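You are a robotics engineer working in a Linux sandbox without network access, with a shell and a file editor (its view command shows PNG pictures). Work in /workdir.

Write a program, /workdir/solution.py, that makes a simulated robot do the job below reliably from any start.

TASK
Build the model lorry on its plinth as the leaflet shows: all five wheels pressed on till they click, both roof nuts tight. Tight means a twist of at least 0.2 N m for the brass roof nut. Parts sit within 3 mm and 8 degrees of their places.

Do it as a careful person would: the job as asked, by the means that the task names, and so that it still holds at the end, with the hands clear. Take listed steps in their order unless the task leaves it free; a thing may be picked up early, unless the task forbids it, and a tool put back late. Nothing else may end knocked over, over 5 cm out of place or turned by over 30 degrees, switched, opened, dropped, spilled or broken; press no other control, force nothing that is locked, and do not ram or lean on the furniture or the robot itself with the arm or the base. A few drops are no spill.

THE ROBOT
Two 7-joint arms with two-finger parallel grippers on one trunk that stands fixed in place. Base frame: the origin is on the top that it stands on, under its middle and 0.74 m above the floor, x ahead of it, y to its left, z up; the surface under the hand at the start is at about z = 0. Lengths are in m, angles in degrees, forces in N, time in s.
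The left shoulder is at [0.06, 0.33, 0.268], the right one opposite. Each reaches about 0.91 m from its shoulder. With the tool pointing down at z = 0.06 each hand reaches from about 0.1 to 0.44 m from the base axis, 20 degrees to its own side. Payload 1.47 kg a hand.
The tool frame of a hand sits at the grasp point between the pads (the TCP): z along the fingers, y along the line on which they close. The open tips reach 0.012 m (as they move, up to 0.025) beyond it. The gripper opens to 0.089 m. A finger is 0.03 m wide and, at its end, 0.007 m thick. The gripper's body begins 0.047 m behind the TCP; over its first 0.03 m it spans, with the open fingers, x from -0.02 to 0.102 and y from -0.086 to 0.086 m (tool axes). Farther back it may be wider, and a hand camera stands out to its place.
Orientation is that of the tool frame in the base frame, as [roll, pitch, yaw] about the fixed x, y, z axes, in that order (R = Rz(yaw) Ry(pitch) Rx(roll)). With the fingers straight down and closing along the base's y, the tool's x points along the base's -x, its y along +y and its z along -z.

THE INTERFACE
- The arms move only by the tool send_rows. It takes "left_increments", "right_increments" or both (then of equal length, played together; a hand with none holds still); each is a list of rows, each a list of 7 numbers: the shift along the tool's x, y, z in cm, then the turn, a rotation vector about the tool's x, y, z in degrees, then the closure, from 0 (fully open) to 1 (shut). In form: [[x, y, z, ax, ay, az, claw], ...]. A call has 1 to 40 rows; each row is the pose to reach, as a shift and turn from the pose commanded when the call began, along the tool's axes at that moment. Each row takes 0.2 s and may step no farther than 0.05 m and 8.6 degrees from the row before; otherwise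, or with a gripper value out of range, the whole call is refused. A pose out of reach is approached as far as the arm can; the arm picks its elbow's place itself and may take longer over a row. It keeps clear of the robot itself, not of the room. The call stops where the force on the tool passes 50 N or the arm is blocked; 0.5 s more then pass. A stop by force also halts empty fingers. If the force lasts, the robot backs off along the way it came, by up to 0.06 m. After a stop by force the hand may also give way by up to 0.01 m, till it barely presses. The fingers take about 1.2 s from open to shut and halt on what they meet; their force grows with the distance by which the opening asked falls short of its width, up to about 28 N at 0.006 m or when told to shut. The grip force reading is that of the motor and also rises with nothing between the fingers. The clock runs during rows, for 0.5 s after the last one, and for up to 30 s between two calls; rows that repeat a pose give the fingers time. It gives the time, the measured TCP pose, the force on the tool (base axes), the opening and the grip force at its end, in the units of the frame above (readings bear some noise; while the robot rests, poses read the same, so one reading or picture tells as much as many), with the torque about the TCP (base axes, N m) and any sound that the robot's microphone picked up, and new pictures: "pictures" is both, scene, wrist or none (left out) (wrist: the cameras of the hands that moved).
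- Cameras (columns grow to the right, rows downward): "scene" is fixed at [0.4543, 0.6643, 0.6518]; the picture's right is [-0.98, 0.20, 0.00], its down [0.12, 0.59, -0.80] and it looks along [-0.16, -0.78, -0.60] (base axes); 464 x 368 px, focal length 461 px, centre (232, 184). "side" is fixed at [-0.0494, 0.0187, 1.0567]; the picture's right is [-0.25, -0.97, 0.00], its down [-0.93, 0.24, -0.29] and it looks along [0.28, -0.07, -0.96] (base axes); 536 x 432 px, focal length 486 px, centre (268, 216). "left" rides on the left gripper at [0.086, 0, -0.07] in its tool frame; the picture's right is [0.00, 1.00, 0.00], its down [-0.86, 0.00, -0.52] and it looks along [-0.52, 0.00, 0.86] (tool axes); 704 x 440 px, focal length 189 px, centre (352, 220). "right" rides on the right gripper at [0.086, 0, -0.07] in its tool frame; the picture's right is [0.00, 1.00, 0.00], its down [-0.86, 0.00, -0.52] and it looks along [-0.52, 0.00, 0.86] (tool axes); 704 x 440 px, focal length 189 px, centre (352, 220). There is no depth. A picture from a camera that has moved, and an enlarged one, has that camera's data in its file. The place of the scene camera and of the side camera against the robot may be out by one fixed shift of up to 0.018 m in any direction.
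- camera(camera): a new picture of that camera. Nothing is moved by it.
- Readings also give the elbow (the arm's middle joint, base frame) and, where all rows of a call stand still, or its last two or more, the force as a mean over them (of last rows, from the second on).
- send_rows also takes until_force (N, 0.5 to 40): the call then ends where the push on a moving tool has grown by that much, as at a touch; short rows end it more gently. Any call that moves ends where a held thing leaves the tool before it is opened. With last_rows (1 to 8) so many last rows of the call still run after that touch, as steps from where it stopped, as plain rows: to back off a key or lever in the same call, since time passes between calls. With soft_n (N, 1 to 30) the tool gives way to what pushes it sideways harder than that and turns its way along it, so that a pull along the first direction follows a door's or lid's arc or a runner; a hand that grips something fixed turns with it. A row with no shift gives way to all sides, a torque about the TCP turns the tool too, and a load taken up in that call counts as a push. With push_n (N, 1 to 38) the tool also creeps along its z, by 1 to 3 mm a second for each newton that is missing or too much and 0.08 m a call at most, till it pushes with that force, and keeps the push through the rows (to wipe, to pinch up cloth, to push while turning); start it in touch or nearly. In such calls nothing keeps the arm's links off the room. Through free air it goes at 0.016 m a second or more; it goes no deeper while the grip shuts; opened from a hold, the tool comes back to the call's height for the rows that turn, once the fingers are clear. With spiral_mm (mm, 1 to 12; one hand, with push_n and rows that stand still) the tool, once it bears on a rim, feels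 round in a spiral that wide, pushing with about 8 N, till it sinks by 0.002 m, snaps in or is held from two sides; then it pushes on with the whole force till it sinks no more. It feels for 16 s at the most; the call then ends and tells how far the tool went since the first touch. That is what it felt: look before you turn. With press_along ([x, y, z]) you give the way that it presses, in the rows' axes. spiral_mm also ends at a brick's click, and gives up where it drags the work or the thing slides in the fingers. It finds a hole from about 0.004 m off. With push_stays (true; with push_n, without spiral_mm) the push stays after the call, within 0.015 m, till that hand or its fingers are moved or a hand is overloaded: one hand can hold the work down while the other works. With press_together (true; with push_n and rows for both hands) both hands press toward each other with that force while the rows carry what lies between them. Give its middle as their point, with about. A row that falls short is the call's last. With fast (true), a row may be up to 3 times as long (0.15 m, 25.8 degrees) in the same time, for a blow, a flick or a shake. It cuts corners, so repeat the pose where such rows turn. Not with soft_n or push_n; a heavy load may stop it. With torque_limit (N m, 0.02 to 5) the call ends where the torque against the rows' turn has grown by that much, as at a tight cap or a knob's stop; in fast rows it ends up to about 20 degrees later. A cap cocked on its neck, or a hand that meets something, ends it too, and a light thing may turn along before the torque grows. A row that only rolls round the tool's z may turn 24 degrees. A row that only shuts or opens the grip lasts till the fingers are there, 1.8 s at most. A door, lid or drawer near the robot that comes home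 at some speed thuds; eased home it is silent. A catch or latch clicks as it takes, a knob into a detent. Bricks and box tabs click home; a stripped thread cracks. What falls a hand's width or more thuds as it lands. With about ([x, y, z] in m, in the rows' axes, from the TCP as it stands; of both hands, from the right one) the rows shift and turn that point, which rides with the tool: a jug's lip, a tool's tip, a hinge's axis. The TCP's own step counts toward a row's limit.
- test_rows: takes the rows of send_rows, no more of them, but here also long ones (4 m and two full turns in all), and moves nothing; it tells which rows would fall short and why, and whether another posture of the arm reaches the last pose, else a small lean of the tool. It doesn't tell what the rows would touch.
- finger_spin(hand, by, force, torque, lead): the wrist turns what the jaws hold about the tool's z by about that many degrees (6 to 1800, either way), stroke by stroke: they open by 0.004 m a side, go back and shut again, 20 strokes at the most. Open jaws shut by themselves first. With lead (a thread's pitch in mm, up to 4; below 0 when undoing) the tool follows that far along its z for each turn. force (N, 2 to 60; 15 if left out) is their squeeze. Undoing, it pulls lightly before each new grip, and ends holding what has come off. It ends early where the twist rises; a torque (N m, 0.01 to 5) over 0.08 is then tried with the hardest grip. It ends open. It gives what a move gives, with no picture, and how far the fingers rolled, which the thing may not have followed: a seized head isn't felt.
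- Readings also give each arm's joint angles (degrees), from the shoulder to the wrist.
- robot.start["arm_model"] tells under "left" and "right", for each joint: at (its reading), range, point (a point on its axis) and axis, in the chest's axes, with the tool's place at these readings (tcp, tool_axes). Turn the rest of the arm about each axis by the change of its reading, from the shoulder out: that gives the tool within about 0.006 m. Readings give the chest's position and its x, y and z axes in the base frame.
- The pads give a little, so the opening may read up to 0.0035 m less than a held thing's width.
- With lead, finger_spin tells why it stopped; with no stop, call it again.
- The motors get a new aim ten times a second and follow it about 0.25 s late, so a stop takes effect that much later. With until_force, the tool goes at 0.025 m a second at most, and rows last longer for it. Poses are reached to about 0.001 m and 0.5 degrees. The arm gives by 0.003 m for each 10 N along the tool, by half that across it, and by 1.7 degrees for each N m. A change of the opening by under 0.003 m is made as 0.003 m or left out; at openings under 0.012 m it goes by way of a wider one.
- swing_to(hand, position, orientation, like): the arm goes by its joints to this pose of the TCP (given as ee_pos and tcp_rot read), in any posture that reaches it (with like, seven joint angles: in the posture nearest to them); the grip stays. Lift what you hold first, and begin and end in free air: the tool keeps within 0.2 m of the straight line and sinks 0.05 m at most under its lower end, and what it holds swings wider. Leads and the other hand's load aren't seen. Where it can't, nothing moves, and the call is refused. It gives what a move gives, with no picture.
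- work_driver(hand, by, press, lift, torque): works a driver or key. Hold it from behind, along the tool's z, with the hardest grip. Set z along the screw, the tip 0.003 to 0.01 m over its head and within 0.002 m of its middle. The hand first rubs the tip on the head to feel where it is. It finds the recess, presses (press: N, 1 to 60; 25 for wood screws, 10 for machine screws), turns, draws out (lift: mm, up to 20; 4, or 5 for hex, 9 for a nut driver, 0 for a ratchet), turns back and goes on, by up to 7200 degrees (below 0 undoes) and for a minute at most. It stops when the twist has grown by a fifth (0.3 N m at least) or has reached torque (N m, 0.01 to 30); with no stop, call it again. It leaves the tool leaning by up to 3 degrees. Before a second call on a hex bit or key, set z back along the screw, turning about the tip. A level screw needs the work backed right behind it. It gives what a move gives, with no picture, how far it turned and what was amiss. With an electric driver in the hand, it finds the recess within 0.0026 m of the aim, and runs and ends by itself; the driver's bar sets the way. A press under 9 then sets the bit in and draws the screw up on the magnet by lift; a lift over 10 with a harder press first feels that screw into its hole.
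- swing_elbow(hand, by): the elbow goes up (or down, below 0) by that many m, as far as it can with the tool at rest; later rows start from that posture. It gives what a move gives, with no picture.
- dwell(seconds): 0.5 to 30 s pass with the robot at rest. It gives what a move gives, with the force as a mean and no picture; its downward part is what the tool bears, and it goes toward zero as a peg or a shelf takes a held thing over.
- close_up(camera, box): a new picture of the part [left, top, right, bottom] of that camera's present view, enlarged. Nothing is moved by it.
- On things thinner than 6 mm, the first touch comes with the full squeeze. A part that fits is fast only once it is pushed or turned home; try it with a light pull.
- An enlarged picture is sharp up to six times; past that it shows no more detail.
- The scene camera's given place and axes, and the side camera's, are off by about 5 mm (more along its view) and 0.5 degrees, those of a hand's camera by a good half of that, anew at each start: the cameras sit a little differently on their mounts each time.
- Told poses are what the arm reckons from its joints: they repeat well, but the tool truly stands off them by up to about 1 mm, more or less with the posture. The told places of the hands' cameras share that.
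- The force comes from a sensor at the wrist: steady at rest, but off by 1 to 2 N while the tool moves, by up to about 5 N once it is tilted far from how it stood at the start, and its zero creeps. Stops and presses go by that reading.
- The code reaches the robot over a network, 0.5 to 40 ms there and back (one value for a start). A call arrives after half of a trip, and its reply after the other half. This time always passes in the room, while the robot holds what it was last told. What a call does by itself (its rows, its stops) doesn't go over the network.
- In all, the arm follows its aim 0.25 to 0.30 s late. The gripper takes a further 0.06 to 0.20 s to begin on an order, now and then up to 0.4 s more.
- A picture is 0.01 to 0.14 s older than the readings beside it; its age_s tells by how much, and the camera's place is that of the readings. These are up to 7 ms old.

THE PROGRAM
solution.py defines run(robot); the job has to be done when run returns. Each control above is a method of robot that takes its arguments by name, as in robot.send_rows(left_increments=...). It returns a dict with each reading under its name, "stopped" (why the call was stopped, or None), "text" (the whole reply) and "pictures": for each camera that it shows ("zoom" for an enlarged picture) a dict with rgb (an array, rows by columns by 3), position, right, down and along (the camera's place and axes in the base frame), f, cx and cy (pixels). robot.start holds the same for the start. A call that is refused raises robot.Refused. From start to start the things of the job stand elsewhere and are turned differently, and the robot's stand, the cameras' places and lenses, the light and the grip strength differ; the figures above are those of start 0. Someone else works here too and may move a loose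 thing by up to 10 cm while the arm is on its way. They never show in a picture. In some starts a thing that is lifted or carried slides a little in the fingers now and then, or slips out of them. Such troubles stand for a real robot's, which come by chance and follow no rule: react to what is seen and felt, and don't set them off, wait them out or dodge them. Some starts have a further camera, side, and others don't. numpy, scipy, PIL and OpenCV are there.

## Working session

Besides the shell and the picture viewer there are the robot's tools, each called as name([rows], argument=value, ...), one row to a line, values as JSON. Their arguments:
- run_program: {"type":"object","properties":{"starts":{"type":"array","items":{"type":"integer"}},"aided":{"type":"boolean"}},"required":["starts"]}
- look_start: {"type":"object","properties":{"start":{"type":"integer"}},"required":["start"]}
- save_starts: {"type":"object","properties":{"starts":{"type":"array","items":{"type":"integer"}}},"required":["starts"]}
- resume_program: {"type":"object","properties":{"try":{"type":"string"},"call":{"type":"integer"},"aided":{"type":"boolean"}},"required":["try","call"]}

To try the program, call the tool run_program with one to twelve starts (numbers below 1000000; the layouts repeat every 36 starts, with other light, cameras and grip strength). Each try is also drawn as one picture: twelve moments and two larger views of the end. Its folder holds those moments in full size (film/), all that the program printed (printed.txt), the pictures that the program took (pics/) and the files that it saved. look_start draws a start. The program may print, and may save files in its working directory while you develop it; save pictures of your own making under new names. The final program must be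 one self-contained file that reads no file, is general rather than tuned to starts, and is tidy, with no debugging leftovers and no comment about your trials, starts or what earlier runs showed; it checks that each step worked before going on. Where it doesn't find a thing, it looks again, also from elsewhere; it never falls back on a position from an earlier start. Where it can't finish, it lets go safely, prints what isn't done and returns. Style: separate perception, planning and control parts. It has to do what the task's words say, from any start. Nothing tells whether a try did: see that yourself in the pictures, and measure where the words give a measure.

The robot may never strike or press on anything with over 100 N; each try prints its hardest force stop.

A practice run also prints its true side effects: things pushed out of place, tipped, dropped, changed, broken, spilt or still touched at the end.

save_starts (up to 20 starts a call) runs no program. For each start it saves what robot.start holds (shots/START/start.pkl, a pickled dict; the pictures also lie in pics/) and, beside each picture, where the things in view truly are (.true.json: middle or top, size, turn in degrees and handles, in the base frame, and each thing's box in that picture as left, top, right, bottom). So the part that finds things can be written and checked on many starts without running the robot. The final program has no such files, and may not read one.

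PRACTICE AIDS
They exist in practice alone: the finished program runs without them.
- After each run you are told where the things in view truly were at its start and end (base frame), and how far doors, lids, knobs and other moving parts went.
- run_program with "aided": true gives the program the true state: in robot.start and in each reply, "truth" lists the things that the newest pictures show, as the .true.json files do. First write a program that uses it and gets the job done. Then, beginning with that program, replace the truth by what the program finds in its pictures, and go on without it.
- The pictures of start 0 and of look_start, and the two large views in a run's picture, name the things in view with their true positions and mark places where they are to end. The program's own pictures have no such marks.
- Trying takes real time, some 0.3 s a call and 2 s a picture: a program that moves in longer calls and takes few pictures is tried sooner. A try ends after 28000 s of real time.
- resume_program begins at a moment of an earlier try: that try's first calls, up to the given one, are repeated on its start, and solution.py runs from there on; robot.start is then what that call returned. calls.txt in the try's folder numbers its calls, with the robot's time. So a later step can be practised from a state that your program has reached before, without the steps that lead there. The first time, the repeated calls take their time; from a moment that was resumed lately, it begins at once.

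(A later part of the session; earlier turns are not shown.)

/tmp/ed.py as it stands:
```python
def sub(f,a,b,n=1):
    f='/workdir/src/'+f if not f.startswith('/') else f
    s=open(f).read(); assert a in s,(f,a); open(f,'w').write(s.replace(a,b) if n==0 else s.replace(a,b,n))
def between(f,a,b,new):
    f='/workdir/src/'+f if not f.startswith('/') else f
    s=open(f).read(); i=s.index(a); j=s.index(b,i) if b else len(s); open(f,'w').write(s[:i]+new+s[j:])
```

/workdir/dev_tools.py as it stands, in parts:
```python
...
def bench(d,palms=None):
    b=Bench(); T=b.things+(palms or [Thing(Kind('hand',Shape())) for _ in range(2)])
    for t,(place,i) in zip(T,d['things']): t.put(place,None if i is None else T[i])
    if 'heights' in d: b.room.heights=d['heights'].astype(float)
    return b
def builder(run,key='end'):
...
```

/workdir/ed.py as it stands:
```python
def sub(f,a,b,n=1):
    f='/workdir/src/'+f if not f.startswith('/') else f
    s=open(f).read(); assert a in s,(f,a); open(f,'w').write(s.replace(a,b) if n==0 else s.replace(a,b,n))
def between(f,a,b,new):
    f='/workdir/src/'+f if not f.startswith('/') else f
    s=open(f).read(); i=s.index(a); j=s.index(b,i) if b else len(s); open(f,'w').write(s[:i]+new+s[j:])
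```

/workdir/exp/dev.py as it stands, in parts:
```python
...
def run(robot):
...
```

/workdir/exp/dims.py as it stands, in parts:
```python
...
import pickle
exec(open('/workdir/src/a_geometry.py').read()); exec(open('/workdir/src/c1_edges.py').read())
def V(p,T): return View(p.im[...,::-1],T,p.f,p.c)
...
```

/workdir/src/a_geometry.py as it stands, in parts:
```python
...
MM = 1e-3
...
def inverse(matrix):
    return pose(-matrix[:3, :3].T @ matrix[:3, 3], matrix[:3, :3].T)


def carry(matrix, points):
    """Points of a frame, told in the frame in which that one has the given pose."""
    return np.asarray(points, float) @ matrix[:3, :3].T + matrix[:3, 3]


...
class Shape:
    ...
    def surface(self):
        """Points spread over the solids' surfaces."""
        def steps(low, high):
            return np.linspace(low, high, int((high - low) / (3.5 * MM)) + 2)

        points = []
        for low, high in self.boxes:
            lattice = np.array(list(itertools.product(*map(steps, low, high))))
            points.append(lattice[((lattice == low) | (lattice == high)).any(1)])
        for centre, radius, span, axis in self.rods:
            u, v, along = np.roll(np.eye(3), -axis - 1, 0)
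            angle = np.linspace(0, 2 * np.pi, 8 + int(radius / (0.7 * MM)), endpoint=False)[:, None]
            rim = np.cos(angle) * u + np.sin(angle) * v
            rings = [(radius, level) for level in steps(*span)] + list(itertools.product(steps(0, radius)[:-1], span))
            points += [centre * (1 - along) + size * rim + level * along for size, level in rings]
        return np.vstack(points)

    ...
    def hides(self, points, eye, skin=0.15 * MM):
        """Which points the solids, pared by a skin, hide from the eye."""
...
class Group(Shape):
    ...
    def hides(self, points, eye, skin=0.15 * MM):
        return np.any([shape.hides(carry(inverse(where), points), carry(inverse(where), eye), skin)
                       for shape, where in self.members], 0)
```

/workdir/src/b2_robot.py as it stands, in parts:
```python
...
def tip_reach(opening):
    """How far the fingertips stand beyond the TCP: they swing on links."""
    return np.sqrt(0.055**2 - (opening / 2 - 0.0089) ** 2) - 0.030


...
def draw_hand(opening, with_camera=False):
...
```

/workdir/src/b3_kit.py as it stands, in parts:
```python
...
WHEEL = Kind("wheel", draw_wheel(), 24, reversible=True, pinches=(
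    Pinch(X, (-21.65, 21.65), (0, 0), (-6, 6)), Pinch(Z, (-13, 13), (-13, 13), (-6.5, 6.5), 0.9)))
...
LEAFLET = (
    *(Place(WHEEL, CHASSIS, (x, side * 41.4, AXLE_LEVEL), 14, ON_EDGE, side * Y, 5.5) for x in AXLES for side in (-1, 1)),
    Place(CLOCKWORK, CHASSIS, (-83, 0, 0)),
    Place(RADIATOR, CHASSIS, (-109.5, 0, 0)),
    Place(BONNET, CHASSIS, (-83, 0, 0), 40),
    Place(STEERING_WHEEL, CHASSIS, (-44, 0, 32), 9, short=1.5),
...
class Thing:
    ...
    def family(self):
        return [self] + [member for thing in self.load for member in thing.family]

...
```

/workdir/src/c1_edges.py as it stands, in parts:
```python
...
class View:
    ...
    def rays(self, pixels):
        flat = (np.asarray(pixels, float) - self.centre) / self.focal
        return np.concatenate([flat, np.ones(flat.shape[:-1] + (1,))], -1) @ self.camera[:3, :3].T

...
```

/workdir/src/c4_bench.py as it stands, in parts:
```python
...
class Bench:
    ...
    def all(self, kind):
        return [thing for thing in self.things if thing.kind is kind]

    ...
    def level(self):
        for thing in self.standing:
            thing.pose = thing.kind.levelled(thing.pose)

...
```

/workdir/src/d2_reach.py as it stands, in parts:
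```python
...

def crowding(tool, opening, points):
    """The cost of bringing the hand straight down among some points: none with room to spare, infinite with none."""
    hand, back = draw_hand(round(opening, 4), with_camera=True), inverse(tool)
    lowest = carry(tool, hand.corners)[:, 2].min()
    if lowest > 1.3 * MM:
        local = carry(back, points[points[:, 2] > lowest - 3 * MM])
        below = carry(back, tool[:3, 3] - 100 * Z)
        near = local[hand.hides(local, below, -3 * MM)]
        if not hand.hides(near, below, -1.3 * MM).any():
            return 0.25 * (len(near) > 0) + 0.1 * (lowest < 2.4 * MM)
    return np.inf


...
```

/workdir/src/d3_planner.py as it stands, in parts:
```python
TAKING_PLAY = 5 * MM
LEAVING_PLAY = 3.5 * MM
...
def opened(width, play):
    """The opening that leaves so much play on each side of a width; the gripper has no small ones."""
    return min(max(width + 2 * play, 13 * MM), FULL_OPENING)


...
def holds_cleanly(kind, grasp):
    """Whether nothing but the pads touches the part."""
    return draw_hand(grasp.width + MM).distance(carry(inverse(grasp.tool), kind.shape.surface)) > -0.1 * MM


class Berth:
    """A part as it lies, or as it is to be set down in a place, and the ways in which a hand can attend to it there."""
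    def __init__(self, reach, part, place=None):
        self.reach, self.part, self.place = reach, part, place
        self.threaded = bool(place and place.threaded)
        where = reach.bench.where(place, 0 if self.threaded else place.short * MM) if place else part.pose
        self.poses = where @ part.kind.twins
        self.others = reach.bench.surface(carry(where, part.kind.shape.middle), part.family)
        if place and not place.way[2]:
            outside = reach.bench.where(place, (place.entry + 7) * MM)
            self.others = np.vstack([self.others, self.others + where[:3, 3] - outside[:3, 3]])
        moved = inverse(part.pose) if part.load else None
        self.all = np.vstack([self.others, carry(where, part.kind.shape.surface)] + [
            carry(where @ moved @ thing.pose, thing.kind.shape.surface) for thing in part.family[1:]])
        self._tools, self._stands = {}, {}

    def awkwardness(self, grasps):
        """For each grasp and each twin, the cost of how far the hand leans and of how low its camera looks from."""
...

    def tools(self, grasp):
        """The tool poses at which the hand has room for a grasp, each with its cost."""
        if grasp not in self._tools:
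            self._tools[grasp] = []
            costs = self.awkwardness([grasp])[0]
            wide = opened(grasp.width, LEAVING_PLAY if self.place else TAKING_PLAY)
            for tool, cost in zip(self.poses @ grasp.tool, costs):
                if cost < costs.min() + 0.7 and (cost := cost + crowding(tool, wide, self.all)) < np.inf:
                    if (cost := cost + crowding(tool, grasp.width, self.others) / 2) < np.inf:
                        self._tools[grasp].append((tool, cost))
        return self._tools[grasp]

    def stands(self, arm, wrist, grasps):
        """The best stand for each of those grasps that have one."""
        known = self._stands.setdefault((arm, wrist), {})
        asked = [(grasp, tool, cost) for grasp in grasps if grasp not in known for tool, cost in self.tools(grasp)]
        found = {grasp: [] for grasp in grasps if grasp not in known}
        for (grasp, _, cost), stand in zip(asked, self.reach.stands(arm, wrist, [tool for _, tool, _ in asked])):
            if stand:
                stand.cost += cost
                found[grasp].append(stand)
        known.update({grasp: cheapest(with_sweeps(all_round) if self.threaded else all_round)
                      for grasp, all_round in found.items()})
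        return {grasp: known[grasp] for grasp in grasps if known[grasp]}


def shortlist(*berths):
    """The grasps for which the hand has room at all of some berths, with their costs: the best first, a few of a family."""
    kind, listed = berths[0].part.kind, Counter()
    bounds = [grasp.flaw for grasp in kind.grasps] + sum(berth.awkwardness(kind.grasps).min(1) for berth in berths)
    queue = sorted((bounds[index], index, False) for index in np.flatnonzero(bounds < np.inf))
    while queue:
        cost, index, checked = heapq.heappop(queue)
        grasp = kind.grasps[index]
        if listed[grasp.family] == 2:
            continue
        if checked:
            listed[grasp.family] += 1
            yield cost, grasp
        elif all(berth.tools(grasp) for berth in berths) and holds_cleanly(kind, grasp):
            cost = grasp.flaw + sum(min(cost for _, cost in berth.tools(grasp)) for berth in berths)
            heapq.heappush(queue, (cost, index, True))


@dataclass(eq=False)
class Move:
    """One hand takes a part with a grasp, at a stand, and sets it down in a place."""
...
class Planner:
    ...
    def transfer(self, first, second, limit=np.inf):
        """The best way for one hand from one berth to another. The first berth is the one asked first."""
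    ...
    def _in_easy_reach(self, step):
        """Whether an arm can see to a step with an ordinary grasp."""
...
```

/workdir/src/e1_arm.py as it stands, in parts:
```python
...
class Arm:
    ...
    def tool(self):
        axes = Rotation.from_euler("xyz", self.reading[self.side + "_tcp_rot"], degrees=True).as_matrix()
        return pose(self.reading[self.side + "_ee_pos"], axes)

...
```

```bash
    corners = carry(thing.pose, thing.kind.shape.corners)
    return np.vstack([corners + offset for offset in cuboid((0, 0, 0), margin)])


class Scout:
    """Finds the things, at the start and whenever one is not where it was."""

    SURVEY = ((0.3, 0.08), (0.3, -0.33), (0.5, -0.15), (0.25, -0.55), (0.5, -0.5), (0.16, -0.05), (0.5, 0.2))

    def __init__(self, bench, reach, pilot):
        self.bench = bench
        self.reach = reach
        self.pilot = pilot

    def survey(self):
        """Map the room from above, and go on looking until the whole kit is found."""
        for spot in self.SURVEY[:2]:
            self.look_round(spot, thorough=True)
        self.search(self.SURVEY[2:])

    def search(self, spots=SURVEY):
        """Look for what is lost: first where it was last seen, then all over the table."""
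        last_seen = [thing.last_seen[:2, 3] for thing in self.bench.lost if thing.last_seen is not None]
        for spot in (*last_seen, *spots):
            if self.bench.lost:
                self.look_round(spot)

    def look_round(self, spot, thorough=False):
        for stand in list(itertools.islice(self.reach.lookouts(np.r_[spot, 0]), 3)):
            if thorough or self.bench.lost:
                try:
                    self.pilot.travel(stand)
                except Setback:
                    continue
                self.scan(stand.arm)
        if not thorough or spot != self.SURVEY[0]:
            self.bench.room.settle()

    def scan(self, arm):
        if not arm.calibrated and not arm.held:
            arm.calibrate()
        view = arm.look()
        self.bench.forget_moved(view)
        closer = []
        for points in self.bench.strangers(view):
            done = any(each.focal > 3 * view.focal and each.inside(each.project(points)).all() for each in closer)
            if self.bench.lost and not done and not self.bench.explains(view, points.mean(0)):
                closer.append(arm.look_at(points))
                self.bench.identify(closer[-1])
        for thing in self.bench.lost:
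            self.try_haunts(arm, view, thing)
        self.bench.map_room(view)

    def try_haunts(self, arm, view, thing):
        """See whether a lost thing is in or on another one after all, where it makes no patch of its own."""
        for mounting, bearer in thing.haunts:
            if bearer is None or bearer in self.bench.placed:
                thing.put(mounting, bearer)
                if view.inside(view.project(thing.middle), 60):
                    if self.bench.measure(arm.look_at(frame(thing)), thing, LOOSE, needed=0.55):
                        return
                thing.put(None)

    def glance(self, arm):
        """Make sure, before the hand goes down, that nothing round it has been moved."""
        if moved := self.bench.forget_moved(arm.look()):
            raise Upset(f"the {moved[0].kind.name} has been moved")

    def check(self, view, thing, spread):
        """Measure a thing that has to be there."""
        if not self.bench.measure(view, thing, spread):
            thing.mark()
            thing.lose()
            raise Setback(f"the {thing.kind.name} is not where it was")
E
cat > src/f2_fitter.py <<'E'


class Fitter:
    """Takes parts up and sets them down."""

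    # Where a part that sticks is tried next, across its way in (mm).
    PECKS = ((0, 0), (0, 0), (1.1, 0), (-1.1, 0), (0, 1.1), (0, -1.1), (1.5, 1.5), (-1.5, -1.5), (-1.5, 1.5), (1.5, -1.5))

    def __init__(self, bench, planner, pilot, scout):
        self.bench = bench
        self.planner = planner
        self.pilot = pilot
        self.scout = scout

    def take(self, move, lift=20 * MM):
        part, grasp, stand, arm = move.part, move.grasp, move.stand, move.stand.arm
        trace("plan", move)
        planned = part.pose
        self.pilot.travel(stand)
        self.scout.glance(arm)
        arm.grip(opened(grasp.width, TAKING_PLAY))
        self.pilot.go(arm, hovering(stand.tool))
        self.scout.check(arm.look_at(frame(part)), part, SEATED * 2 if part.root is not part and part.root.kind is CHASSIS else LOOSE)
        tilted = np.linalg.norm(planned[2, :3] - part.pose[2, :3]) > 3 * DEG
        tool = (part.pose if tilted else slid(planned, part.pose)) @ inverse(planned) @ stand.tool
        part.mark()
        self.pilot.go(arm, raised(tool, arm.aim[2, 3]))
        self.pilot.go(arm, tool, until_force=TOUCH)
        if not arm.closes_on(grasp.width):
            arm.grip(opened(grasp.width, TAKING_PLAY))
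            part.lose()
            raise Setback(f"the fingers missed the {part.kind.name}")
        arm.grasp = grasp
        part.put(inverse(grasp.tool), arm.palm)
        arm.move(shifted(arm.aim, lift * Z), stride=7 * MM)

    def carrying(self, arm, place, out, aside=(0, 0)):
        """The tool pose that holds the part so far out of a place, and a little aside (mm)."""
        offset = np.dot(aside, [X, np.cross(place.way, X)]) * MM
        if place.bearer:
            offset = self.bench.bearer(place).pose[:3, :3] @ offset
        return shifted(self.bench.goal(place, arm.held, out * MM), offset) @ inverse(arm.held.mounting)

    def sight(self, arm, place):
        """See the held part and what is to bear it in one picture."""
        part, bearer = arm.held, self.bench.bearer(place)
        spot = self.bench.where(place)[:3, 3]
        around = frame(bearer) if place in SLOTS else cuboid(spot, (0.035, 0.035, 0.005))
        view = arm.look_at(np.vstack([frame(part, 4 * MM), around]))
        across = unit(np.cross(arm.tool[:3, 1], -Z))
        axes = np.transpose([across, np.cross(-Z, across), -Z])
        seen = self.bench.measure(view, part, IN_HAND, axes, 0.45) or self.bench.measure(view, part, SLIPPED, axes, 0.35)
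        if bearer:
            self.scout.check(view, bearer.root, LOOSE)
            if bearer.bearer:
                self.bench.measure(view, bearer, SEATED / 2)
        if place.bearer and not seen:
            raise Setback(f"the {part.kind.name} is not as it was in the hand")

    def set_down(self, arm, place):
        stand = self.planner.putting(arm, place)
        if stand is None:
            raise Setback(f"no way to set the {arm.held.kind.name} down")
        trace("put", stand)
        self.pilot.travel(stand)
        self.scout.glance(arm)
        self.sight(arm, place)
        outside = self.carrying(arm, place, place.entry + 7)
        self.pilot.go(arm, raised(outside, arm.aim[2, 3] if stand.gate[0, 3] == stand.tool[0, 3] else hovering(stand.tool)[2, 3]), outside, stride=20 * MM)
        attempt = self.thread if place.threaded else self.lower if place.way[2] else self.slide_on
        for aside in self.PECKS if place.bearer else self.PECKS[:1]:
            self.sight(arm, place)
            if attempt(arm, place, aside):
                return self.release(arm, place)
        self.pilot.go(arm, self.carrying(arm, place, place.entry + 7))
        raise Setback(f"the {arm.held.kind.name} does not go in")

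    def _out(self, arm, place):
        out = self.bench.misfit(place, arm.held)[0] / MM
        trace("out", arm, place)
        return out

    def lower(self, arm, place, aside):
        """Let a part down till it touches. Unless it is home then, lift it off again."""
        self.pilot.go(arm, self.carrying(arm, place, min(self._out(arm, place), place.entry + 3), aside))
        arm.move(self.carrying(arm, place, -2.5, aside), stride=2 * MM, until_force=TOUCH)
        if self._out(arm, place) < place.short + 3:
            return True
        arm.move(shifted(arm.aim, 3.5 * MM * Z))
        return False

    def slide_on(self, arm, place, aside):
        """Slide a wheel onto its axle. The plinth gives way too easily to be felt, so the first bit is seen."""
        self.pilot.go(arm, self.carrying(arm, place, place.entry + 3, aside))
        arm.move(self.carrying(arm, place, place.entry - 4.5, aside), stride=2.5 * MM, until_force=TOUCH)
        self.sight(arm, place)
        if self._out(arm, place) > place.entry - 2.8:
            arm.move(self.carrying(arm, place, place.entry + 4, aside))
            return False
        arm.move(self.carrying(arm, place, place.short), stride=2.5 * MM, until_force=TOUCH)
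        return True

    def thread(self, arm, place, aside):
        """Start a nut on its stud with a light push, and try it with a light pull."""
        self.pilot.go(arm, self.carrying(arm, place, place.entry + 3, aside))
        unloaded = arm.force[2]
        arm.move(self.carrying(arm, place, 3, aside), stride=1.5 * MM, until_force=TOUCH)
        self._out(arm, place)
        start = arm.aim
        arm.roll(arm.stand.sweep, 15 * DEG, push_n=4)
        self._out(arm, place)
        for _ in range(4):
            arm.move(shifted(arm.aim, 0.9 * MM * Z))
            trace("pull", arm.force[2] - unloaded, arm.tool[2, 3] / MM)
            if arm.force[2] - unloaded < -2:
                return True
        arm.move(shifted(arm.aim, 3 * MM * Z))
        arm.roll(-rolled(start, arm.aim))
        return False

    def release(self, arm, place):
        """Let go, lift the hand away and see how the part has come to rest."""
        part, bearer = arm.held, self.bench.bearer(place)
        if place.way[2] and not place.threaded:
            home = self.bench.goal(place, part, place.short * MM)
            part.pose = shifted(part.pose, (home[2, 3] - part.pose[2, 3]) * Z)
        part.hand_to(bearer)
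        arm.grip(opened(arm.grasp.width, LEAVING_PLAY))
        self.pilot.go(arm, shifted(arm.aim, 0.045 * Z), stride=12 * MM)
        view = arm.look_at(frame(part, 25 * MM))
        if bearer:
            self.bench.measure(view, bearer.root, LOOSE)
        self.scout.check(view, part, SEATED if bearer else LOOSE)
        trace("released", self.bench, place, part)

    def stow(self, arm):
        """Put what a hand holds on an open spot or into a rack."""
        for stop in self.planner.stops(arm.held):
            if self.planner.putting(arm, stop):
                return self.set_down(arm, stop)
        raise Setback(f"nowhere to put the {arm.held.kind.name}")

    def shift(self, move):
        """Carry the chassis to another site, barely off the table."""
        arm, lift = move.stand.arm, 7 * MM
        self.take(move, lift)
        there = shifted(move.place.pose() @ move.grasp.tool, lift * Z)
        if arm.reaches(there):
            arm.move(there, stride=8 * MM, until_force=8)
        arm.move(shifted(arm.aim, -(lift + MM) * Z), stride=2 * MM, until_force=TOUCH)
        self.release(arm, move.place)


def rolled(first, second):
    """How far a hand that points down has been rolled on from one pose to another, up to nearly a turn."""
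    return (heading(inverse(first) @ second) + 10 * DEG) % (2 * np.pi) - 10 * DEG


class Fastener:
    """Presses the wheels home and tightens the nuts."""

    TIGHT = 0.33

    def __init__(self, bench, planner, pilot, scout):
        self.bench = bench
        self.planner = planner
        self.pilot = pilot
        self.scout = scout

    def _come_down(self, stand, part, opening):
        """Bring a hand to its stand at the lorry, steered by a look from the hover."""
        if stand is None:
            raise Setback(f"no way to get at the {part.kind.name}")
        trace("put", stand)
        arm, planned = stand.arm, self.bench.chassis.pose
        self.pilot.travel(stand)
        self.scout.glance(arm)
        arm.grip(opening)
        self.pilot.go(arm, hovering(stand.tool))
        tool = self._steered(stand, part, planned)
        self.pilot.go(arm, raised(tool, arm.aim[2, 3]))
        self.pilot.go(arm, tool, until_force=TOUCH)
        return arm

    def _steered(self, stand, part, planned):
        """A stand's tool pose, moved on the level as the lorry is seen to have been since it was planned."""
        chassis = self.bench.chassis
        self.scout.check(stand.arm.look_at(frame(part, 30 * MM)), chassis, LOOSE)
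        return slid(stand.tool, chassis.pose @ inverse(planned) @ stand.tool)

    def squeeze(self, step, wheel):
        """Click a wheel home between the fingers, one on its hub and one behind the deck's pins."""
        arm = self._come_down(self.planner.squeezing(step), wheel, SQUEEZE_OPENING)
        clicks = arm.clicks
        for _ in range(3):
            if arm.clicks == clicks:
                arm.grip(0)
                arm.stay(3)
                trace("squeezed", arm, arm.clicks - clicks)
                arm.grip(0.07)
        if arm.clicks > clicks:
            wheel.put(step.pose(), self.bench.chassis)
        self.pilot.go(arm, shifted(arm.aim, 0.05 * Z), stride=12 * MM)
        view = arm.look_at(frame(wheel, 25 * MM))
        self.bench.measure(view, self.bench.chassis, LOOSE)
        self.bench.measure(view, wheel, SEATED)
        trace("released", self.bench, step, wheel)

    def press(self, step, wheel):
        """Click the steering wheel home with the shut fingertips."""
        arm = self._come_down(self.planner.pressing(step), wheel, 0)
        clicks, above = arm.clicks, arm.aim
        for force in (15, 22, 30):
            if arm.clicks == clicks:
                arm.move(shifted(above, -24 * MM * Z), stride=MM, until_force=force)
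                trace("pressed", arm, arm.clicks - clicks, (above[2, 3] - arm.tool[2, 3]) / MM)
        self.pilot.go(arm, shifted(above, 0.03 * Z))

    def screw(self, step, nut):
        """Run a nut down stroke by stroke, and tighten it while the hand holds the lorry down."""
        stand, planned = self.planner.screwing(step), self.bench.chassis.pose
        arm = self._come_down(stand, nut, NUT_OPENING)
        for _ in range(int(9 * 2 * np.pi / stand.sweep)):
            if self._stroke(stand, nut, planned, stand.sweep, 23 * DEG, push_n=6, torque_limit=0.15):
                break
        for twist in (self.TIGHT, self.TIGHT, 0.8 * self.TIGHT):
            if self._stroke(stand, nut, planned, 115 * DEG, 3 * DEG, push_n=12, torque_limit=twist):
                break
        else:
            raise Setback("the nut does not come tight")
        nut.put(step.pose(), self.bench.chassis)
        self.pilot.go(arm, shifted(arm.aim, 0.04 * Z), stride=12 * MM)
        self.scout.check(arm.look_at(frame(nut, 25 * MM)), nut, SEATED)
        trace("released", self.bench, step, nut)
        if self.bench.misfit(step, nut)[0] > 2.5 * MM:
            raise Setback("the nut is not down")

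    def _stroke(self, stand, nut, planned, angle, stride, **options):
        """Grip the nut, turn it, let go and turn back. Tells whether the twist rose to its limit."""
        arm = stand.arm
        start = arm.aim
        if not arm.closes_on(NUT_WIDTH):
            arm.grip(NUT_OPENING)
            nut.mark()
            nut.lose()
            raise Setback("the fingers missed the nut")
        stopped = arm.roll(angle, stride, **options)
        trace("stroke", arm, rolled(start, arm.tool) / DEG)
        arm.grip(NUT_OPENING)
        arm.roll(-rolled(start, arm.aim))
        self.pilot.go(arm, self._steered(stand, nut, planned))
        return "torque" in str(stopped)
E
cat > src/f3_builder.py <<'E'


class Builder:
    """Works through the leaflet, and mends what goes wrong on the way."""

    ATTEMPTS = 14

    def __init__(self, robot):
        self.arms = [Arm(robot, side) for side in ("left", "right")]
        self.bench = Bench()
        self.reach = Reach(self.bench, self.arms)
        self.planner = Planner(self.bench, self.reach)
        self.pilot = Pilot(self.arms, self.reach)
        self.scout = Scout(self.bench, self.reach, self.pilot)
        self.fitter = Fitter(self.bench, self.planner, self.pilot, self.scout)
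        self.fastener = Fastener(self.bench, self.planner, self.pilot, self.scout)
        self.fitted = {}
        self.site = None

    @property
    def remaining(self):
        return [step for step in LEAFLET if step not in self.fitted]

    @property
    def clicks(self):
        return sum(arm.clicks for arm in self.arms)

    def build(self):
        if self.bench.room.field is None:
            self.scout.survey()
        for step in self.remaining:
            trace("step", self, step)
            if not self.carry_out(step):
                break
        self.finish()

    def carry_out(self, step):
        self.reach.shunned.clear()
        clicks = self.clicks
        for _ in range(self.ATTEMPTS):
            try:
                if self.advance(step, clicks):
                    return True
            except Setback as setback:
                print(f"At the {step.kind.name}: {setback}.")
                trace("setback", self, setback)
                if not isinstance(setback, Upset) and self.arms[0].stand:
                    self.reach.shunned.append(self.arms[0].stand)
        return False

    def advance(self, step, clicks):
        """Do the next thing that a step needs, from whatever state. Tells whether the step is done."""
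        self.scout.search()
        self.bench.level()
        if self.bench.bearer(step) not in self.bench.placed:
            raise Upset(f"the {step.bearer.name} is not to be found")
        if arm := next((arm for arm in self.arms if arm.held), None):
            failures = sum(stand.arm is arm for stand in self.reach.shunned[-2:])
            if failures < 2 and self.planner.putting(arm, step):
                self.fitter.set_down(arm, step)
            else:
                self.reach.shunned.append(Stand(self.reach.other(arm), arm.tool, arm.tool, np.full(7, np.inf), 0))
                self.fitter.stow(arm)
        elif part := self.bench.occupant(step):
            return self.make_fast(step, part, clicks)
        elif not self.mend_site():
            parts = [part for part in self.bench.all(step.kind) if part in self.bench.placed and part not in self.fitted.values()]
            move = self.planner.next_move(parts, step)
            if move is None:
                raise Upset(f"no {step.kind.name} can be brought to its place")
            self.fitter.take(move)
            move.part.haunts.append((move.place.pose(move.place.short * MM), self.bench.bearer(move.place)))
            self.fitter.set_down(move.stand.arm, move.place)
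        return False

    def mend_site(self):
        """Shift the chassis if it has come to stand where the arms cannot work on it. Tells whether it was shifted."""
        if self.site is not None and np.less(gap(self.site, self.bench.chassis.pose), (0.02, 10 * DEG)).all():
            return False
        move = self.planner.better_site(self.remaining)
        if move:
            self.fitter.shift(move)
        self.site = self.bench.chassis.pose
        return bool(move)

    def make_fast(self, step, part, clicks):
        if step.kind is NUT:
            self.fastener.screw(step, part)
        elif step.kind in (WHEEL, STEERING_WHEEL):
            if self.clicks == clicks:
                (self.fastener.squeeze if step.kind is WHEEL else self.fastener.press)(step, part)
            if self.clicks == clicks:
                raise Setback(f"the {step.kind.name} has not clicked")
        self.fitted[step] = part
        return True

    def finish(self):
        """Put down what is still held, take the hands away and tell what is not done."""
        for arm in list(self.arms):
            for action in (self.fitter.stow, self.fitter.stow, self.pilot.park):
                try:
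                    if arm.held or action == self.pilot.park:
                        action(arm)
                except Setback as setback:
                    print(f"At the end: {setback}.")
        names = [step.kind.name for step in self.remaining]
        print("Not done: " + ", ".join(names) + "." if names else "The lorry is built.")


def run(robot):
    Builder(robot).build()
E
rm src/f1_job.py
python - <<'E'
from ed import *
sub('d3_planner.py','SQUEEZE_OPENING = 76 * MM\n','SQUEEZE_OPENING = 76 * MM\nNUT_WIDTH = 24.2 * MM\nNUT_OPENING = 35 * MM\n')
sub('d3_planner.py','tip_reach(24.2 * MM)','tip_reach(NUT_WIDTH)')
sub('d3_planner.py','best_stand(tools, 0.035,','best_stand(tools, NUT_OPENING,')
E
cat > exp/dev.py <<'E'


import pickle, time, os, glob
np.set_printoptions(precision=2, suppress=True, linewidth=170)
VIEWS, STATES, LOG, CALLS = [], {}, open('log.txt', 'w'), [0]
RESUME = None
def say(*a):
    print(CALLS[0], *a, file=LOG, flush=True)
_view0 = Arm._view
def _logged(self, picture):
    v = _view0(self, picture)
    with open('views.pkl', 'ab') as f:
        pickle.dump(dict(clock=self.reading['clock'], side=self.side, tool=self.tool, opening=self.opening, mount=self.mount, call=CALLS[0],
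                      f=v.focal, centre=v.centre, sum=int(picture['rgb'][::7, ::7].sum()), posture=self.posture, state=snapshot(B[0], False) if B else None), f)
    return v
Arm._view = _logged
B = []
def snapshot(b, full=True):
    T = b.bench.things + [a.palm for a in sorted(b.arms, key=lambda a: a.side)]
    ix = lambda t: T.index(t) if t else None
    d = dict(things=[(t.mounting, ix(t.bearer)) for t in T], fitted={LEAFLET.index(s): T.index(t) for s, t in b.fitted.items()})
    if full:
        d.update(heights=b.bench.room.heights.astype(np.float16), first=b.arms[0].side, site=b.site, lore=[(t.last_seen, [(m, ix(x)) for m, x in t.haunts]) for t in T],
                 arms={a.side: dict(reading={k: v for k, v in a.reading.items() if k not in ('pictures', 'truth')}, aim=a.aim, claw=a.claw, mount=a.mount, calibrated=a.calibrated) for a in b.arms},
                 more={a.side: (a.stand and (a.stand.tool, a.stand.gate, a.stand.above, a.stand.cost, a.stand.sweep), a.grasp and (a.grasp.tool, a.grasp.width, a.grasp.flaw)) for a in b.arms})
    return d
def restore(b, d):
    T = b.bench.things + [a.palm for a in sorted(b.arms, key=lambda a: a.side)]
    for t, (m, i) in zip(T, d['things']): t.put(m, None if i is None else T[i])
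    b.fitted.update({LEAFLET[s]: T[t] for s, t in d['fitted'].items()})
    if 'heights' in d:
        b.bench.room.heights = d['heights'].astype(float); b.bench.room.settle(); b.site = d.get('site')
        for a in b.arms: a.__dict__.update(d['arms'][a.side])
        for t, (seen, haunts) in zip(T, d.get('lore', [])): t.last_seen, t.haunts = seen, [(m, None if i is None else T[i]) for m, i in haunts]
        for a in b.arms if 'more' in d else []:
            s, g = d['more'][a.side]; a.stand, a.grasp = s and Stand(a, *s), g and Grasp(*g)
        b.arms.sort(key=lambda a: a.side != d['first'])
def keep(b, key=None):
    STATES[key or CALLS[0]] = snapshot(b); pickle.dump(STATES, open('states.pkl', 'wb'))
def tw(t): return np.r_[t[:3] / MM, t[3:] / DEG].round(1)
TRUTH = [None]
def versus(kind, where):
    m = carry(where, kind.shape.middle); T = TRUTH[0] or []
    T = T['things'] if isinstance(T, dict) else T
    t = min(T, key=lambda t: np.linalg.norm(t['centre'] - m), default=None)
    return 'err %s' % ((m - t['centre']) / MM).round(1) if t and np.linalg.norm(t['centre'] - m) < .012 else ''
def told(s): return '%s lean %.0f %s cost %.2f ret %.2f sweep %.0f' % (s.arm.side, np.arccos(min(1, -s.tool[2, 2])) / DEG, (s.above / DEG).round().astype(int), s.cost, np.hypot(*(s.gate - s.tool)[:2, 3]), s.sweep / DEG)
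def mis(bench, place, part): return 'out %.1f aside %.1f turn %.1f' % tuple(np.array(bench.misfit(place, part)) / [MM, MM, DEG])
def trace(tag, *a):
    if tag == 'measure': say('    measure', a[0].kind.name, 'support %.2f missing %.3f' % (a[1].support, a[2]), tw(np.r_[a[1].pose[:3, 3] - a[0].pose[:3, 3], to_twist(a[1].pose @ inverse(a[0].pose))[3:]]), versus(a[0].kind, a[1].pose))
    elif tag == 'identify':
        r = sorted(((round(float(f.support), 2), t.kind.name, (f.pose[:3, 3] / MM).round(), f.pose[2, :3].round(1)) for t, f in a[0].items()), key=lambda x: -x[0])[:2]
        if r and r[0][0] > .2: say('  identify', *r[0], '|', *r[1][:2] if len(r) > 1 else '')
    elif tag == 'mount': say('mount', tw(to_twist(inverse(CAMERA) @ a[0].pose)), round(a[0].support, 2))
    elif tag == 'plan':
        m = a[0]; say('  plan', m.part.kind.name, (m.part.middle / MM).round(), 'to', m.place.bearer.name if m.place.bearer else 'TABLE %s' % np.round(m.place.spot), 'w %.1f' % (m.grasp.width / MM), 'tip', (carry(m.grasp.tool, tip_reach(m.grasp.width) * Z) / MM).round(), 'total %.2f' % m.cost, told(m.stand))
    elif tag == 'put': say('  put', told(a[0]))
    elif tag == 'grip': say('    grip %.1f (%.1f)' % (a[0].opening / MM, a[1] / MM), a[0].reading[a[0].side + '_gripper_force'])
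    elif tag == 'out': say('   ', mis(B[0].bench, a[1], a[0].held), 'F', a[0].force, 'touch' if a[0].reading['stopped'] else '')
    elif tag == 'released': say('  released', mis(*a))
    elif tag == 'squeezed': say('  squeezed %.1f' % (a[0].opening / MM), a[1], a[0].force)
    elif tag == 'pressed': say('  pressed', a[1], '%.1f' % a[2])
    elif tag == 'stroke': say('  stroke %.0f z %.1f w %.1f' % (a[1], a[0].tool[2, 3] / MM, a[0].opening / MM), a[0].force, a[0].reading[a[0].side + '_ft_torque'], (a[0].posture / DEG).round())
    elif tag == 'step':
        say('STEP', LEAFLET.index(a[1]), a[1].kind.name, 'clock', a[0].arms[0].reading['clock'], 'real %.0f' % (time.time() - T0)); keep(a[0])
    elif tag == 'setback': say('SETBACK', a[1]); keep(a[0])
    else: say(' ', tag, *a)
T0 = time.time()
class Counted:
    def __init__(self, robot, start): self._r = robot; self.start = start; self.Refused = robot.Refused
    def __getattr__(self, name):
        def call(**k):
            try: r = getattr(self._r, name)(**k)
            except self.Refused as e:
                say('   REFUSED', name, np.round(k.get('like', 0)), str(e)[:300]); raise
            CALLS[0] += 1
            if r.get('truth'): TRUTH[0] = r['truth']
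            if name == 'test_rows' and 'short by' in r['text']: say('   ?', r['text'][:260])
            if r.get('heard') or (r.get('stopped') and ('until_force' not in k or 'asked' not in r['stopped'])): say('   !', name, str(r.get('stopped'))[:110], r.get('heard'))
            return r
        return call
def run(robot):
    import traceback
    start = robot.start
    if RESUME:
        folder, call = RESUME; CALLS[0] = call
        start = pickle.load(open(glob.glob(f'/workdir/runs/{folder}/**/first.pkl', recursive=True)[0], 'rb'))
    pickle.dump(start, open('first.pkl', 'wb'))
    b = Builder(Counted(robot, start)); B.append(b)
    if RESUME: restore(b, pickle.load(open(glob.glob(f'/workdir/runs/{folder}/**/states.pkl', recursive=True)[0], 'rb'))[call])
    try: (main if 'main' in globals() else Builder.build)(b)
    except Exception:
        say(traceback.format_exc()); print(traceback.format_exc()[-300:])
    keep(b, 'end')
    say('END real %.0f' % (time.time() - T0), 'fitted', len(b.fitted))
E
cat > dev_tools.py <<'E'
from lab import *
OLD=[0,1,6,10,11,12,13,14,15,16,17,18,2,3,4,5,7,8,9,19,20]   # new index -> index in states of runs <= 027
def states(run):
    S=pickle.load(open(glob.glob(f'/workdir/runs/{run}/**/states.pkl',recursive=True)[0],'rb'))
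    if int(run[:3])<=27:
        for d in S.values(): convert(d)
    return S
def convert(d):
    T=[d['things'][i] for i in OLD]
    d['things']=[(m@pose(rotation=ON_EDGE) if 12<=k<16 else m,None if i is None else OLD.index(i)) for k,(m,i) in enumerate(T)]
    d['fitted']={s:OLD.index(t) for s,t in d['fitted'].items()}
    return d
def bench(d,palms=None):
    b=Bench(); T=b.things+(palms or [Thing(Kind('hand',Shape())) for _ in range(2)])
    for t,(place,i) in zip(T,d['things']): t.put(place,None if i is None else T[i])
    if 'heights' in d: b.room.heights=d['heights'].astype(float)
    return b
def builder(run,key='end'):
    class R:
        start=pickle.load(open(glob.glob(f'/workdir/runs/{run}/**/first.pkl',recursive=True)[0],'rb'))
    b=Builder(R); d=states(run)[key]
    T=b.bench.things+[a.palm for a in b.arms]
    for t,(place,i) in zip(T,d['things']): t.put(place,None if i is None else T[i])
    b.fitted.update({LEAFLET[s]:T[t] for s,t in d['fitted'].items()})
    b.bench.room.heights=d['heights'].astype(float); b.bench.room.settle()
    for a in b.arms: a.__dict__.update(d['arms'][a.side])
    for t,(seen,haunts) in zip(T,d.get('lore',[])): t.last_seen,t.haunts=seen,[(m,None if i is None else T[i]) for m,i in haunts]
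    for a in b.arms if 'more' in d else []:
        s,g=d['more'][a.side]; a.stand,a.grasp=s and Stand(a,*s),g and Grasp(*g)
    b.arms.sort(key=lambda a:a.side!=d['first'])
    return b
def from_truth(i):
    class R: start=start(i)
    b=Builder(R); t=truth(i); B=b.bench
    def get(n): return [x for x in t if n in x['name']]
    def put(kind,c,yaw,k=0):
        th=B.all(kind)[k]; Rm=turn(Z,yaw*DEG); m=Rm@kind.shape.middle; th.put(pose([c[0]-m[0],c[1]-m[1],0],Rm)@kind.rests[0])
    for n,kind in (('chassis',CHASSIS),('clockwork',CLOCKWORK),('bonnet',BONNET),('radiator',RADIATOR),('seat',SEAT),('cab roof',ROOF),('bed',BED),('steering',STEERING_WHEEL),('nut',NUT)):
        x=get(n)[0]; put(kind,x['centre'],x['yaw'])
    w=get('lorry wheel'); put(WHEEL_RACK,np.mean([x['centre'] for x in w],0),w[0]['yaw'])
    s=get('board'); c=np.mean([x['centre'] for x in s],0); d=np.subtract(get('tailboard')[0]['centre'],c); put(BOARD_RACK,c,np.arctan2(d[1],d[0])/DEG-90)
    P=np.vstack([carry(x.pose,x.kind.shape.corners) for x in B.placed]); lo,hi=P.min(0)-.12,P.max(0)+.12; S=B.room.spots
    B.room.heights[(S[...,0]<hi[0])&(S[...,1]>min(lo[1],-.5))&(S[...,1]<max(hi[1],.5))]=0; B.room.heights[S[...,0]<.9]*=(np.abs(S[...,1])>1.1)[S[...,0]<.9]; B.room.settle()
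    return b
E
cat > exp/feas.py <<'E'
from lab import *
import dev_tools as D
def short(s): return s.arm.side[0]+('%.0f'%(np.arccos(min(1,-s.tool[2,2]))/DEG) if s.tool[2,2]>-.999 else '')+('f' if abs(s.above[4])>2 else '')+('^' if np.hypot(*(s.gate-s.tool)[:2,3])>.01 else '')
def check(b,tag,verbose=False):
    out=[]; t0=time.time(); B=b.bench; B.level()
    m=b.planner.better_site(b.remaining)
    if m:
        d=m.place.pose()[:3,3]-B.chassis.pose[:3,3]; out.append('SHIFT(%.0f,%.0f,%.0f %s %.0fs)'%(d[0]/MM,d[1]/MM,heading(m.place.pose()@inverse(B.chassis.pose))/DEG,short(m.stand),time.time()-t0)); B.chassis.pose=m.place.pose()
    elif time.time()-t0>20: out.append('site %.0fs'%(time.time()-t0))
    for step in b.remaining:
        for k in range(3):
            parts=[t for t in B.all(step.kind) if t not in b.fitted.values() and t in B.placed]
            if not parts: break
            t1=time.time(); m=b.planner.next_move(parts,step)
            if not m: out.append('[NO %s]'%step.kind.name); parts[0].put(step.pose(),B.bearer(step)); b.fitted[step]=parts[0]; break
            if verbose: print('  ',step.kind.name,short(m.stand),'w %.1f'%(m.grasp.width/MM),'tip',(carry(m.grasp.tool,tip_reach(m.grasp.width)*Z)/MM).round(),'flaw %.2f cost %.2f'%(m.grasp.flaw,m.cost),'%.1fs'%(time.time()-t1))
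            out.append(short(m.stand)+('' if m.place is step else '>slot' if m.place.bearer else '>table')+('(%.1f)'%m.cost if m.cost>2 else '')); b.arms.sort(key=lambda a:a is not m.stand.arm)
            m.part.put(m.place.pose(),B.bearer(m.place))
            if m.place is step: b.fitted[step]=m.part; break
        f={WHEEL:b.planner.squeezing,STEERING_WHEEL:b.planner.pressing,NUT:b.planner.screwing}.get(step.kind)
        if f:
            s=f(step)
            if not s: out.append('[FAST]')
            elif s.cost>1.5 or 0<s.sweep<4: out.append('{%s %.1f %.0f}'%(short(s),s.cost,s.sweep/DEG))
    print(tag,' '.join(out),'%.0fs'%(time.time()-t0),flush=True)
if __name__=='__main__':
  for a in sys.argv[1:]:
    if a!='-v': check(D.from_truth(int(a)) if a.isdigit() else D.builder(a,34 if a=='018_start0' else 'end'),a,'-v' in sys.argv)
E
./mk.sh && OMP_NUM_THREADS=1 python -m exp.feas -v 018_start0
```

```text
Still running in the background as job /tmp/bash_jobs.1000/5624a2e166b0 (pid 4949).
```

```bash
cd /workdir && kill -- -$(cat /tmp/bash_jobs.1000/5624a2e166b0/pid); cat /tmp/bash_jobs.1000/5624a2e166b0/stdout; cat > /tmp/t.py <<'E'
from lab import *
import dev_tools as D
b=D.builder('018_start0',34); b.bench.level()
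for step in LEAFLET:
    t=time.time(); ok=b.planner._in_easy_reach(step); print(step.kind.name,ok,'%.1f'%(time.time()-t),flush=True)
E
OMP_NUM_THREADS=1 PYTHONPATH=. timeout 300 python /tmp/t.py
```

```text
Traceback (most recent call last):
  File "/tmp/t.py", line 1, in <module>
    from lab import *
  File "/workdir/lab.py", line 4, in <module>
    import numpy as np, cv2
ModuleNotFoundError: No module named 'cv2'
```

```bash
cd /workdir && echo $PYTHONPATH; cp /tmp/t.py exp/t.py; OMP_NUM_THREADS=1 timeout 300 python -m exp.t
```

```text
wheel True 9.8
wheel True 8.9
wheel True 4.9
wheel True 4.5
clockwork unit True 1.5
radiator True 0.8
bonnet True 0.5
steering wheel True 2.0
seat True 1.9
load bed True 3.6
tailboard True 0.4
sideboard True 0.5
sideboard True 0.1
roof True 0.3
nut True 0.2
nut True 0.2
```

```bash
cd /workdir && python - <<'E'
from ed import *
between('d2_reach.py','def crowding','@dataclass(eq=False)\nclass Stand','''def skyline(points, cell=1.5 * MM):
    """The highest of the points over each spot."""
    points = points[np.argsort(-points[:, 2])]
    return points[np.unique(np.floor(points[:, :2] / cell) @ [1e4, 1], return_index=True)[1]]


def crowding(tool, opening, points):
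    """The cost of bringing the hand straight down among some points: none with room to spare, infinite with none."""
    hand, back = draw_hand(round(opening, 4), with_camera=True), inverse(tool)
    corners = carry(tool, hand.corners).reshape(-1, 8, 3)
    low, high, lowest = corners.min(1) - 5 * MM, corners.max(1) + 5 * MM, corners[..., 2].min()
    if lowest < 1.3 * MM:
        return np.inf
    x, y, z = points[points[:, 2] > lowest - 3 * MM].T[..., None]
    near = ((z > low[:, 2]) & (x > low[:, 0]) & (x < high[:, 0]) & (y > low[:, 1]) & (y < high[:, 1])).any(1)
    local, below = carry(back, np.c_[x, y, z][near]), carry(back, tool[:3, 3] - 100 * Z)
    for skin, cost in ((3 * MM, 0.0), (1.3 * MM, 0.25)):
        if not len(local) or not len(local := local[hand.hides(local, below, -skin)]):
            return cost + 0.1 * (lowest < 2.4 * MM)
    return np.inf


''')
sub('d3_planner.py','''        self.all = np.vstack([self.others, carry(where, part.kind.shape.surface)] + [
            carry(where @ moved @ thing.pose, thing.kind.shape.surface) for thing in part.family[1:]])
''','''        self.all = skyline(np.vstack([self.others, carry(where, part.kind.shape.surface)] + [
            carry(where @ moved @ thing.pose, thing.kind.shape.surface) for thing in part.family[1:]]))
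        self.others = skyline(self.others)
''')
E
./mk.sh; cat > exp/t.py <<'E'
from lab import *
import dev_tools as D, cProfile,pstats
b=D.builder('018_start0',34); b.bench.level()
def f():
  for step in LEAFLET:
    t=time.time(); ok=b.planner._in_easy_reach(step); print(step.kind.name,ok,'%.1f'%(time.time()-t),end='; ',flush=True)
  t=time.time(); m=b.planner.transfer(Berth(b.reach,b.bench.all(WHEEL)[0]),Berth(b.reach,b.bench.all(WHEEL)[0],LEAFLET[0])); print(m and m.cost,time.time()-t)
cProfile.run('f()','/tmp/p'); pstats.Stats('/tmp/p').sort_stats('cumtime').print_stats(16)
E
OMP_NUM_THREADS=1 timeout 500 python -m exp.t | cut -c1-150
```

```text
wheel True 1.4; wheel True 1.2; wheel True 0.8; wheel True 0.8; clockwork unit True 0.9; radiator True 0.7; bonnet True 0.5; steering wheel True 1.0; 
Sun Dec 27 12:13:42 2026    /tmp/p

         5560616 function calls (5560126 primitive calls) in 34.698 seconds

   Ordered by: cumulative time
   List reduced from 268 to 16 due to restriction <16>

   ncalls  tottime  percall  cumtime  percall filename:lineno(function)
        1    0.000    0.000   34.700   34.700 {built-in method builtins.exec}
        1    0.000    0.000   34.699   34.699 <string>:1(<module>)
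        1    0.004    0.004   34.699   34.699 /workdir/exp/t.py:4(f)
      121    0.069    0.001   32.190    0.266 /workdir/solution.py:1563(shortlist)
     5237    0.016    0.000   21.334    0.004 {built-in method builtins.all}
     2019    0.015    0.000   21.030    0.010 /workdir/solution.py:1576(<genexpr>)
     1509    0.229    0.000   21.015    0.014 /workdir/solution.py:1537(tools)
    13993    5.139    0.000   20.361    0.001 /workdir/solution.py:1317(crowding)
       16    0.008    0.000   17.549    1.097 /workdir/solution.py:1702(_in_easy_reach)
        1    0.000    0.000   17.127   17.127 /workdir/solution.py:1598(transfer)
    18845    6.137    0.000   12.028    0.001 /workdir/solution.py:256(hides)
       11    0.043    0.004   10.595    0.963 /workdir/solution.py:593(grasps)
    48917    7.074    0.000    9.737    0.000 /workdir/solution.py:528(grasps)
   830338    7.423    0.000    7.423    0.000 {method 'reduce' of 'numpy.ufunc' objects}
   432736    0.342    0.000    3.944    0.000 {method 'max' of 'numpy.ndarray' objects}
```

```bash
cd /workdir && python - <<'E'
from ed import *
sub('a_geometry.py','''        for low, high in self.boxes:
            a, b = (low + skin - points) / rays, (high - skin - points) / rays
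            enter, leave = np.minimum(a, b).max(1), np.maximum(a, b).min(1)
            hidden |= (leave > np.maximum(enter, 0)) & (enter < 1)
''','''        if self.boxes:
            low, high = np.transpose(self.boxes, (1, 2, 0))[..., None] - points.T[:, None]
            a, b = (low + skin) / rays.T[:, None], (high - skin) / rays.T[:, None]
            enter, leave = np.minimum(a, b).max(0), np.maximum(a, b).min(0)
            hidden = ((leave > np.maximum(enter, 0)) & (enter < 1)).any(0)
''')
sub('d2_reach.py','''    low, high, lowest = corners.min(1) - 5 * MM, corners.max(1) + 5 * MM, corners[..., 2].min()
    if lowest < 1.3 * MM:
        return np.inf
    x, y, z = points[points[:, 2] > lowest - 3 * MM].T[..., None]
    near = ((z > low[:, 2]) & (x > low[:, 0]) & (x < high[:, 0]) & (y > low[:, 1]) & (y < high[:, 1])).any(1)
    local, below = carry(back, np.c_[x, y, z][near]), carry(back, tool[:3, 3] - 100 * Z)
''','''    lowest = corners[..., 2].min()
    if lowest < 1.3 * MM:
        return np.inf
    low, high = corners.min(1).T[..., None] - 4 * MM, corners.max(1).T[..., None] + 4 * MM
    x, y, z = np.ascontiguousarray(points.T)
    near = ((z > low[2]) & (x > low[0]) & (x < high[0]) & (y > low[1]) & (y < high[1])).any(0)
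    local, below = carry(back, points[near]), carry(back, tool[:3, 3] - 100 * Z)
''')
between('d3_planner.py','    def tools(self, grasp)','    def stands(self, arm, wrist, grasps)','''    def tools(self, grasp):
        """The tool poses at which the hand has room for a grasp, each with its cost, the least awkward first."""
        costs = self.awkwardness([grasp])[0]
        wide = opened(grasp.width, LEAVING_PLAY if self.place else TAKING_PLAY)
        for twin in np.argsort(costs)[:np.count_nonzero(costs < costs.min() + 0.5)]:
            tool = self.poses[twin] @ grasp.tool
            if (grasp, twin) not in self._crowding:
                cost = crowding(tool, wide, self.all)
                self._crowding[grasp, twin] = cost if cost == np.inf else max(cost, crowding(tool, grasp.width, self.others))
            if self._crowding[grasp, twin] < np.inf:
                yield tool, costs[twin] + self._crowding[grasp, twin]

''')
sub('d3_planner.py','self._tools, self._stands = {}, {}','self._crowding, self._stands = {}, {}')
sub('d3_planner.py','''        elif all(berth.tools(grasp) for berth in berths) and holds_cleanly(kind, grasp):
            cost = grasp.flaw + sum(min(cost for _, cost in berth.tools(grasp)) for berth in berths)
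''','''        elif all(any(berth.tools(grasp)) for berth in berths) and holds_cleanly(kind, grasp):
            cost = grasp.flaw + sum(next(berth.tools(grasp))[1] for berth in berths)
''')
E
./mk.sh; cat > exp/t.py <<'E'
from lab import *
import dev_tools as D, cProfile,pstats
b=D.builder('018_start0',34); b.bench.level(); WHEEL.grasps
def f():
  A,B=Berth(b.reach,b.bench.all(WHEEL)[0]),Berth(b.reach,b.bench.all(WHEEL)[0],LEAFLET[0])
  t=time.time(); m=b.planner.transfer(A,B); print(m and m.cost,time.time()-t)
  for c,g in itertools.islice(shortlist(A,B),10): print('%.2f %.2f'%(c,g.flaw),g.tool[:3,2],carry(g.tool,tip_reach(g.width)*Z)/MM,[round(x[1],2) for x in A.tools(g)][:4],[round(x[1],2) for x in B.tools(g)][:4])
cProfile.run('f()','/tmp/p'); pstats.Stats('/tmp/p').sort_stats('cumtime').print_stats(14)
E
OMP_NUM_THREADS=1 timeout 500 python -m exp.t | cut -c1-190
```

```text
0.5424937656719642 5.519287824630737
0.46 0.46 [ 0. -1.  0.] [ 0. -8. 15.] [np.float64(0.0), np.float64(0.0)] [np.float64(0.0)]
0.47 0.22 [ 0. -1.  0.] [ 0.  -8.   7.5] [np.float64(0.0), np.float64(0.0)] [np.float64(0.25)]
0.55 0.25 [ 0.     -0.9659  0.2588] [ 0.     -7.1177 -5.5111] [np.float64(0.15), np.float64(0.4)] [np.float64(0.15), np.float64(0.48)]
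0.66 0.36 [ 0.     -0.9659  0.2588] [ 0.     -4.1177 -5.5111] [np.float64(0.15), np.float64(0.15)] [np.float64(0.15), np.float64(0.48), np.float64(0.48)]
1.17 0.25 [ 0.     -0.9659  0.2588] [ 0.     -7.1177 -5.5111] [np.float64(0.46), np.float64(0.71)] [np.float64(0.46), np.float64(0.82)]
1.28 0.36 [ 0.     -0.9659  0.2588] [ 0.     -4.1177 -5.5111] [np.float64(0.46), np.float64(0.46)] [np.float64(0.46), np.float64(0.82), np.float64(0.82)]
1.39 0.65 [ 0.    -0.866  0.5  ] [ 0.     -3.5    -7.0096] [np.float64(0.37), np.float64(0.62)] [np.float64(0.37), np.float64(0.67), np.float64(0.67)]
1.50 1.50 [-0.866  0.5    0.   ] [  9.5    -12.0096   0.    ] [np.float64(0.0), np.float64(0.0), np.float64(0.15), np.float64(0.15)] [np.float64(0.0), np.float64(0.0)]
1.50 1.50 [-0.866  0.5    0.   ] [  9.5    -12.0096   0.    ] [np.float64(0.0), np.float64(0.0), np.float64(0.15), np.float64(0.15)] [np.float64(0.0), np.float64(0.0)]
1.59 0.85 [ 0.    -0.866  0.5  ] [ 0.     -0.5    -4.5096] [np.float64(0.37), np.float64(0.37)] [np.float64(0.37), np.float64(0.67), np.float64(0.67)]
Sun Dec 27 12:14:21 2026    /tmp/p

         614396 function calls (614243 primitive calls) in 5.725 seconds

   Ordered by: cumulative time
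   List reduced from 276 to 14 due to restriction <14>

   ncalls  tottime  percall  cumtime  percall filename:lineno(function)
        1    0.000    0.000    5.725    5.725 {built-in method builtins.exec}
        1    0.001    0.001    5.725    5.725 <string>:1(<module>)
        1    0.001    0.001    5.724    5.724 /workdir/exp/t.py:4(f)
        1    0.000    0.000    5.519    5.519 /workdir/solution.py:1600(transfer)
     2763    0.113    0.000    5.173    0.002 /workdir/solution.py:1539(tools)
       28    0.022    0.001    5.079    0.181 /workdir/solution.py:1565(shortlist)
     1414    0.003    0.000    4.946    0.003 {built-in method builtins.all}
     2504    0.009    0.000    4.946    0.002 /workdir/solution.py:1578(<genexpr>)
     1626    0.005    0.000    4.934    0.003 {built-in method builtins.any}
     4572    0.797    0.000    4.858    0.001 /workdir/solution.py:1318(crowding)
     7586    1.270    0.000    3.463    0.000 /workdir/solution.py:256(hides)
    44596    2.167    0.000    2.167    0.000 {method 'reduce' of 'numpy.ufunc' objects}
    18736    0.018    0.000    1.067    0.000 {method 'min' of 'numpy.ndarray' objects}
    12614    0.015    0.000    1.062    0.000 {method 'max' of 'numpy.ndarray' objects}
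```

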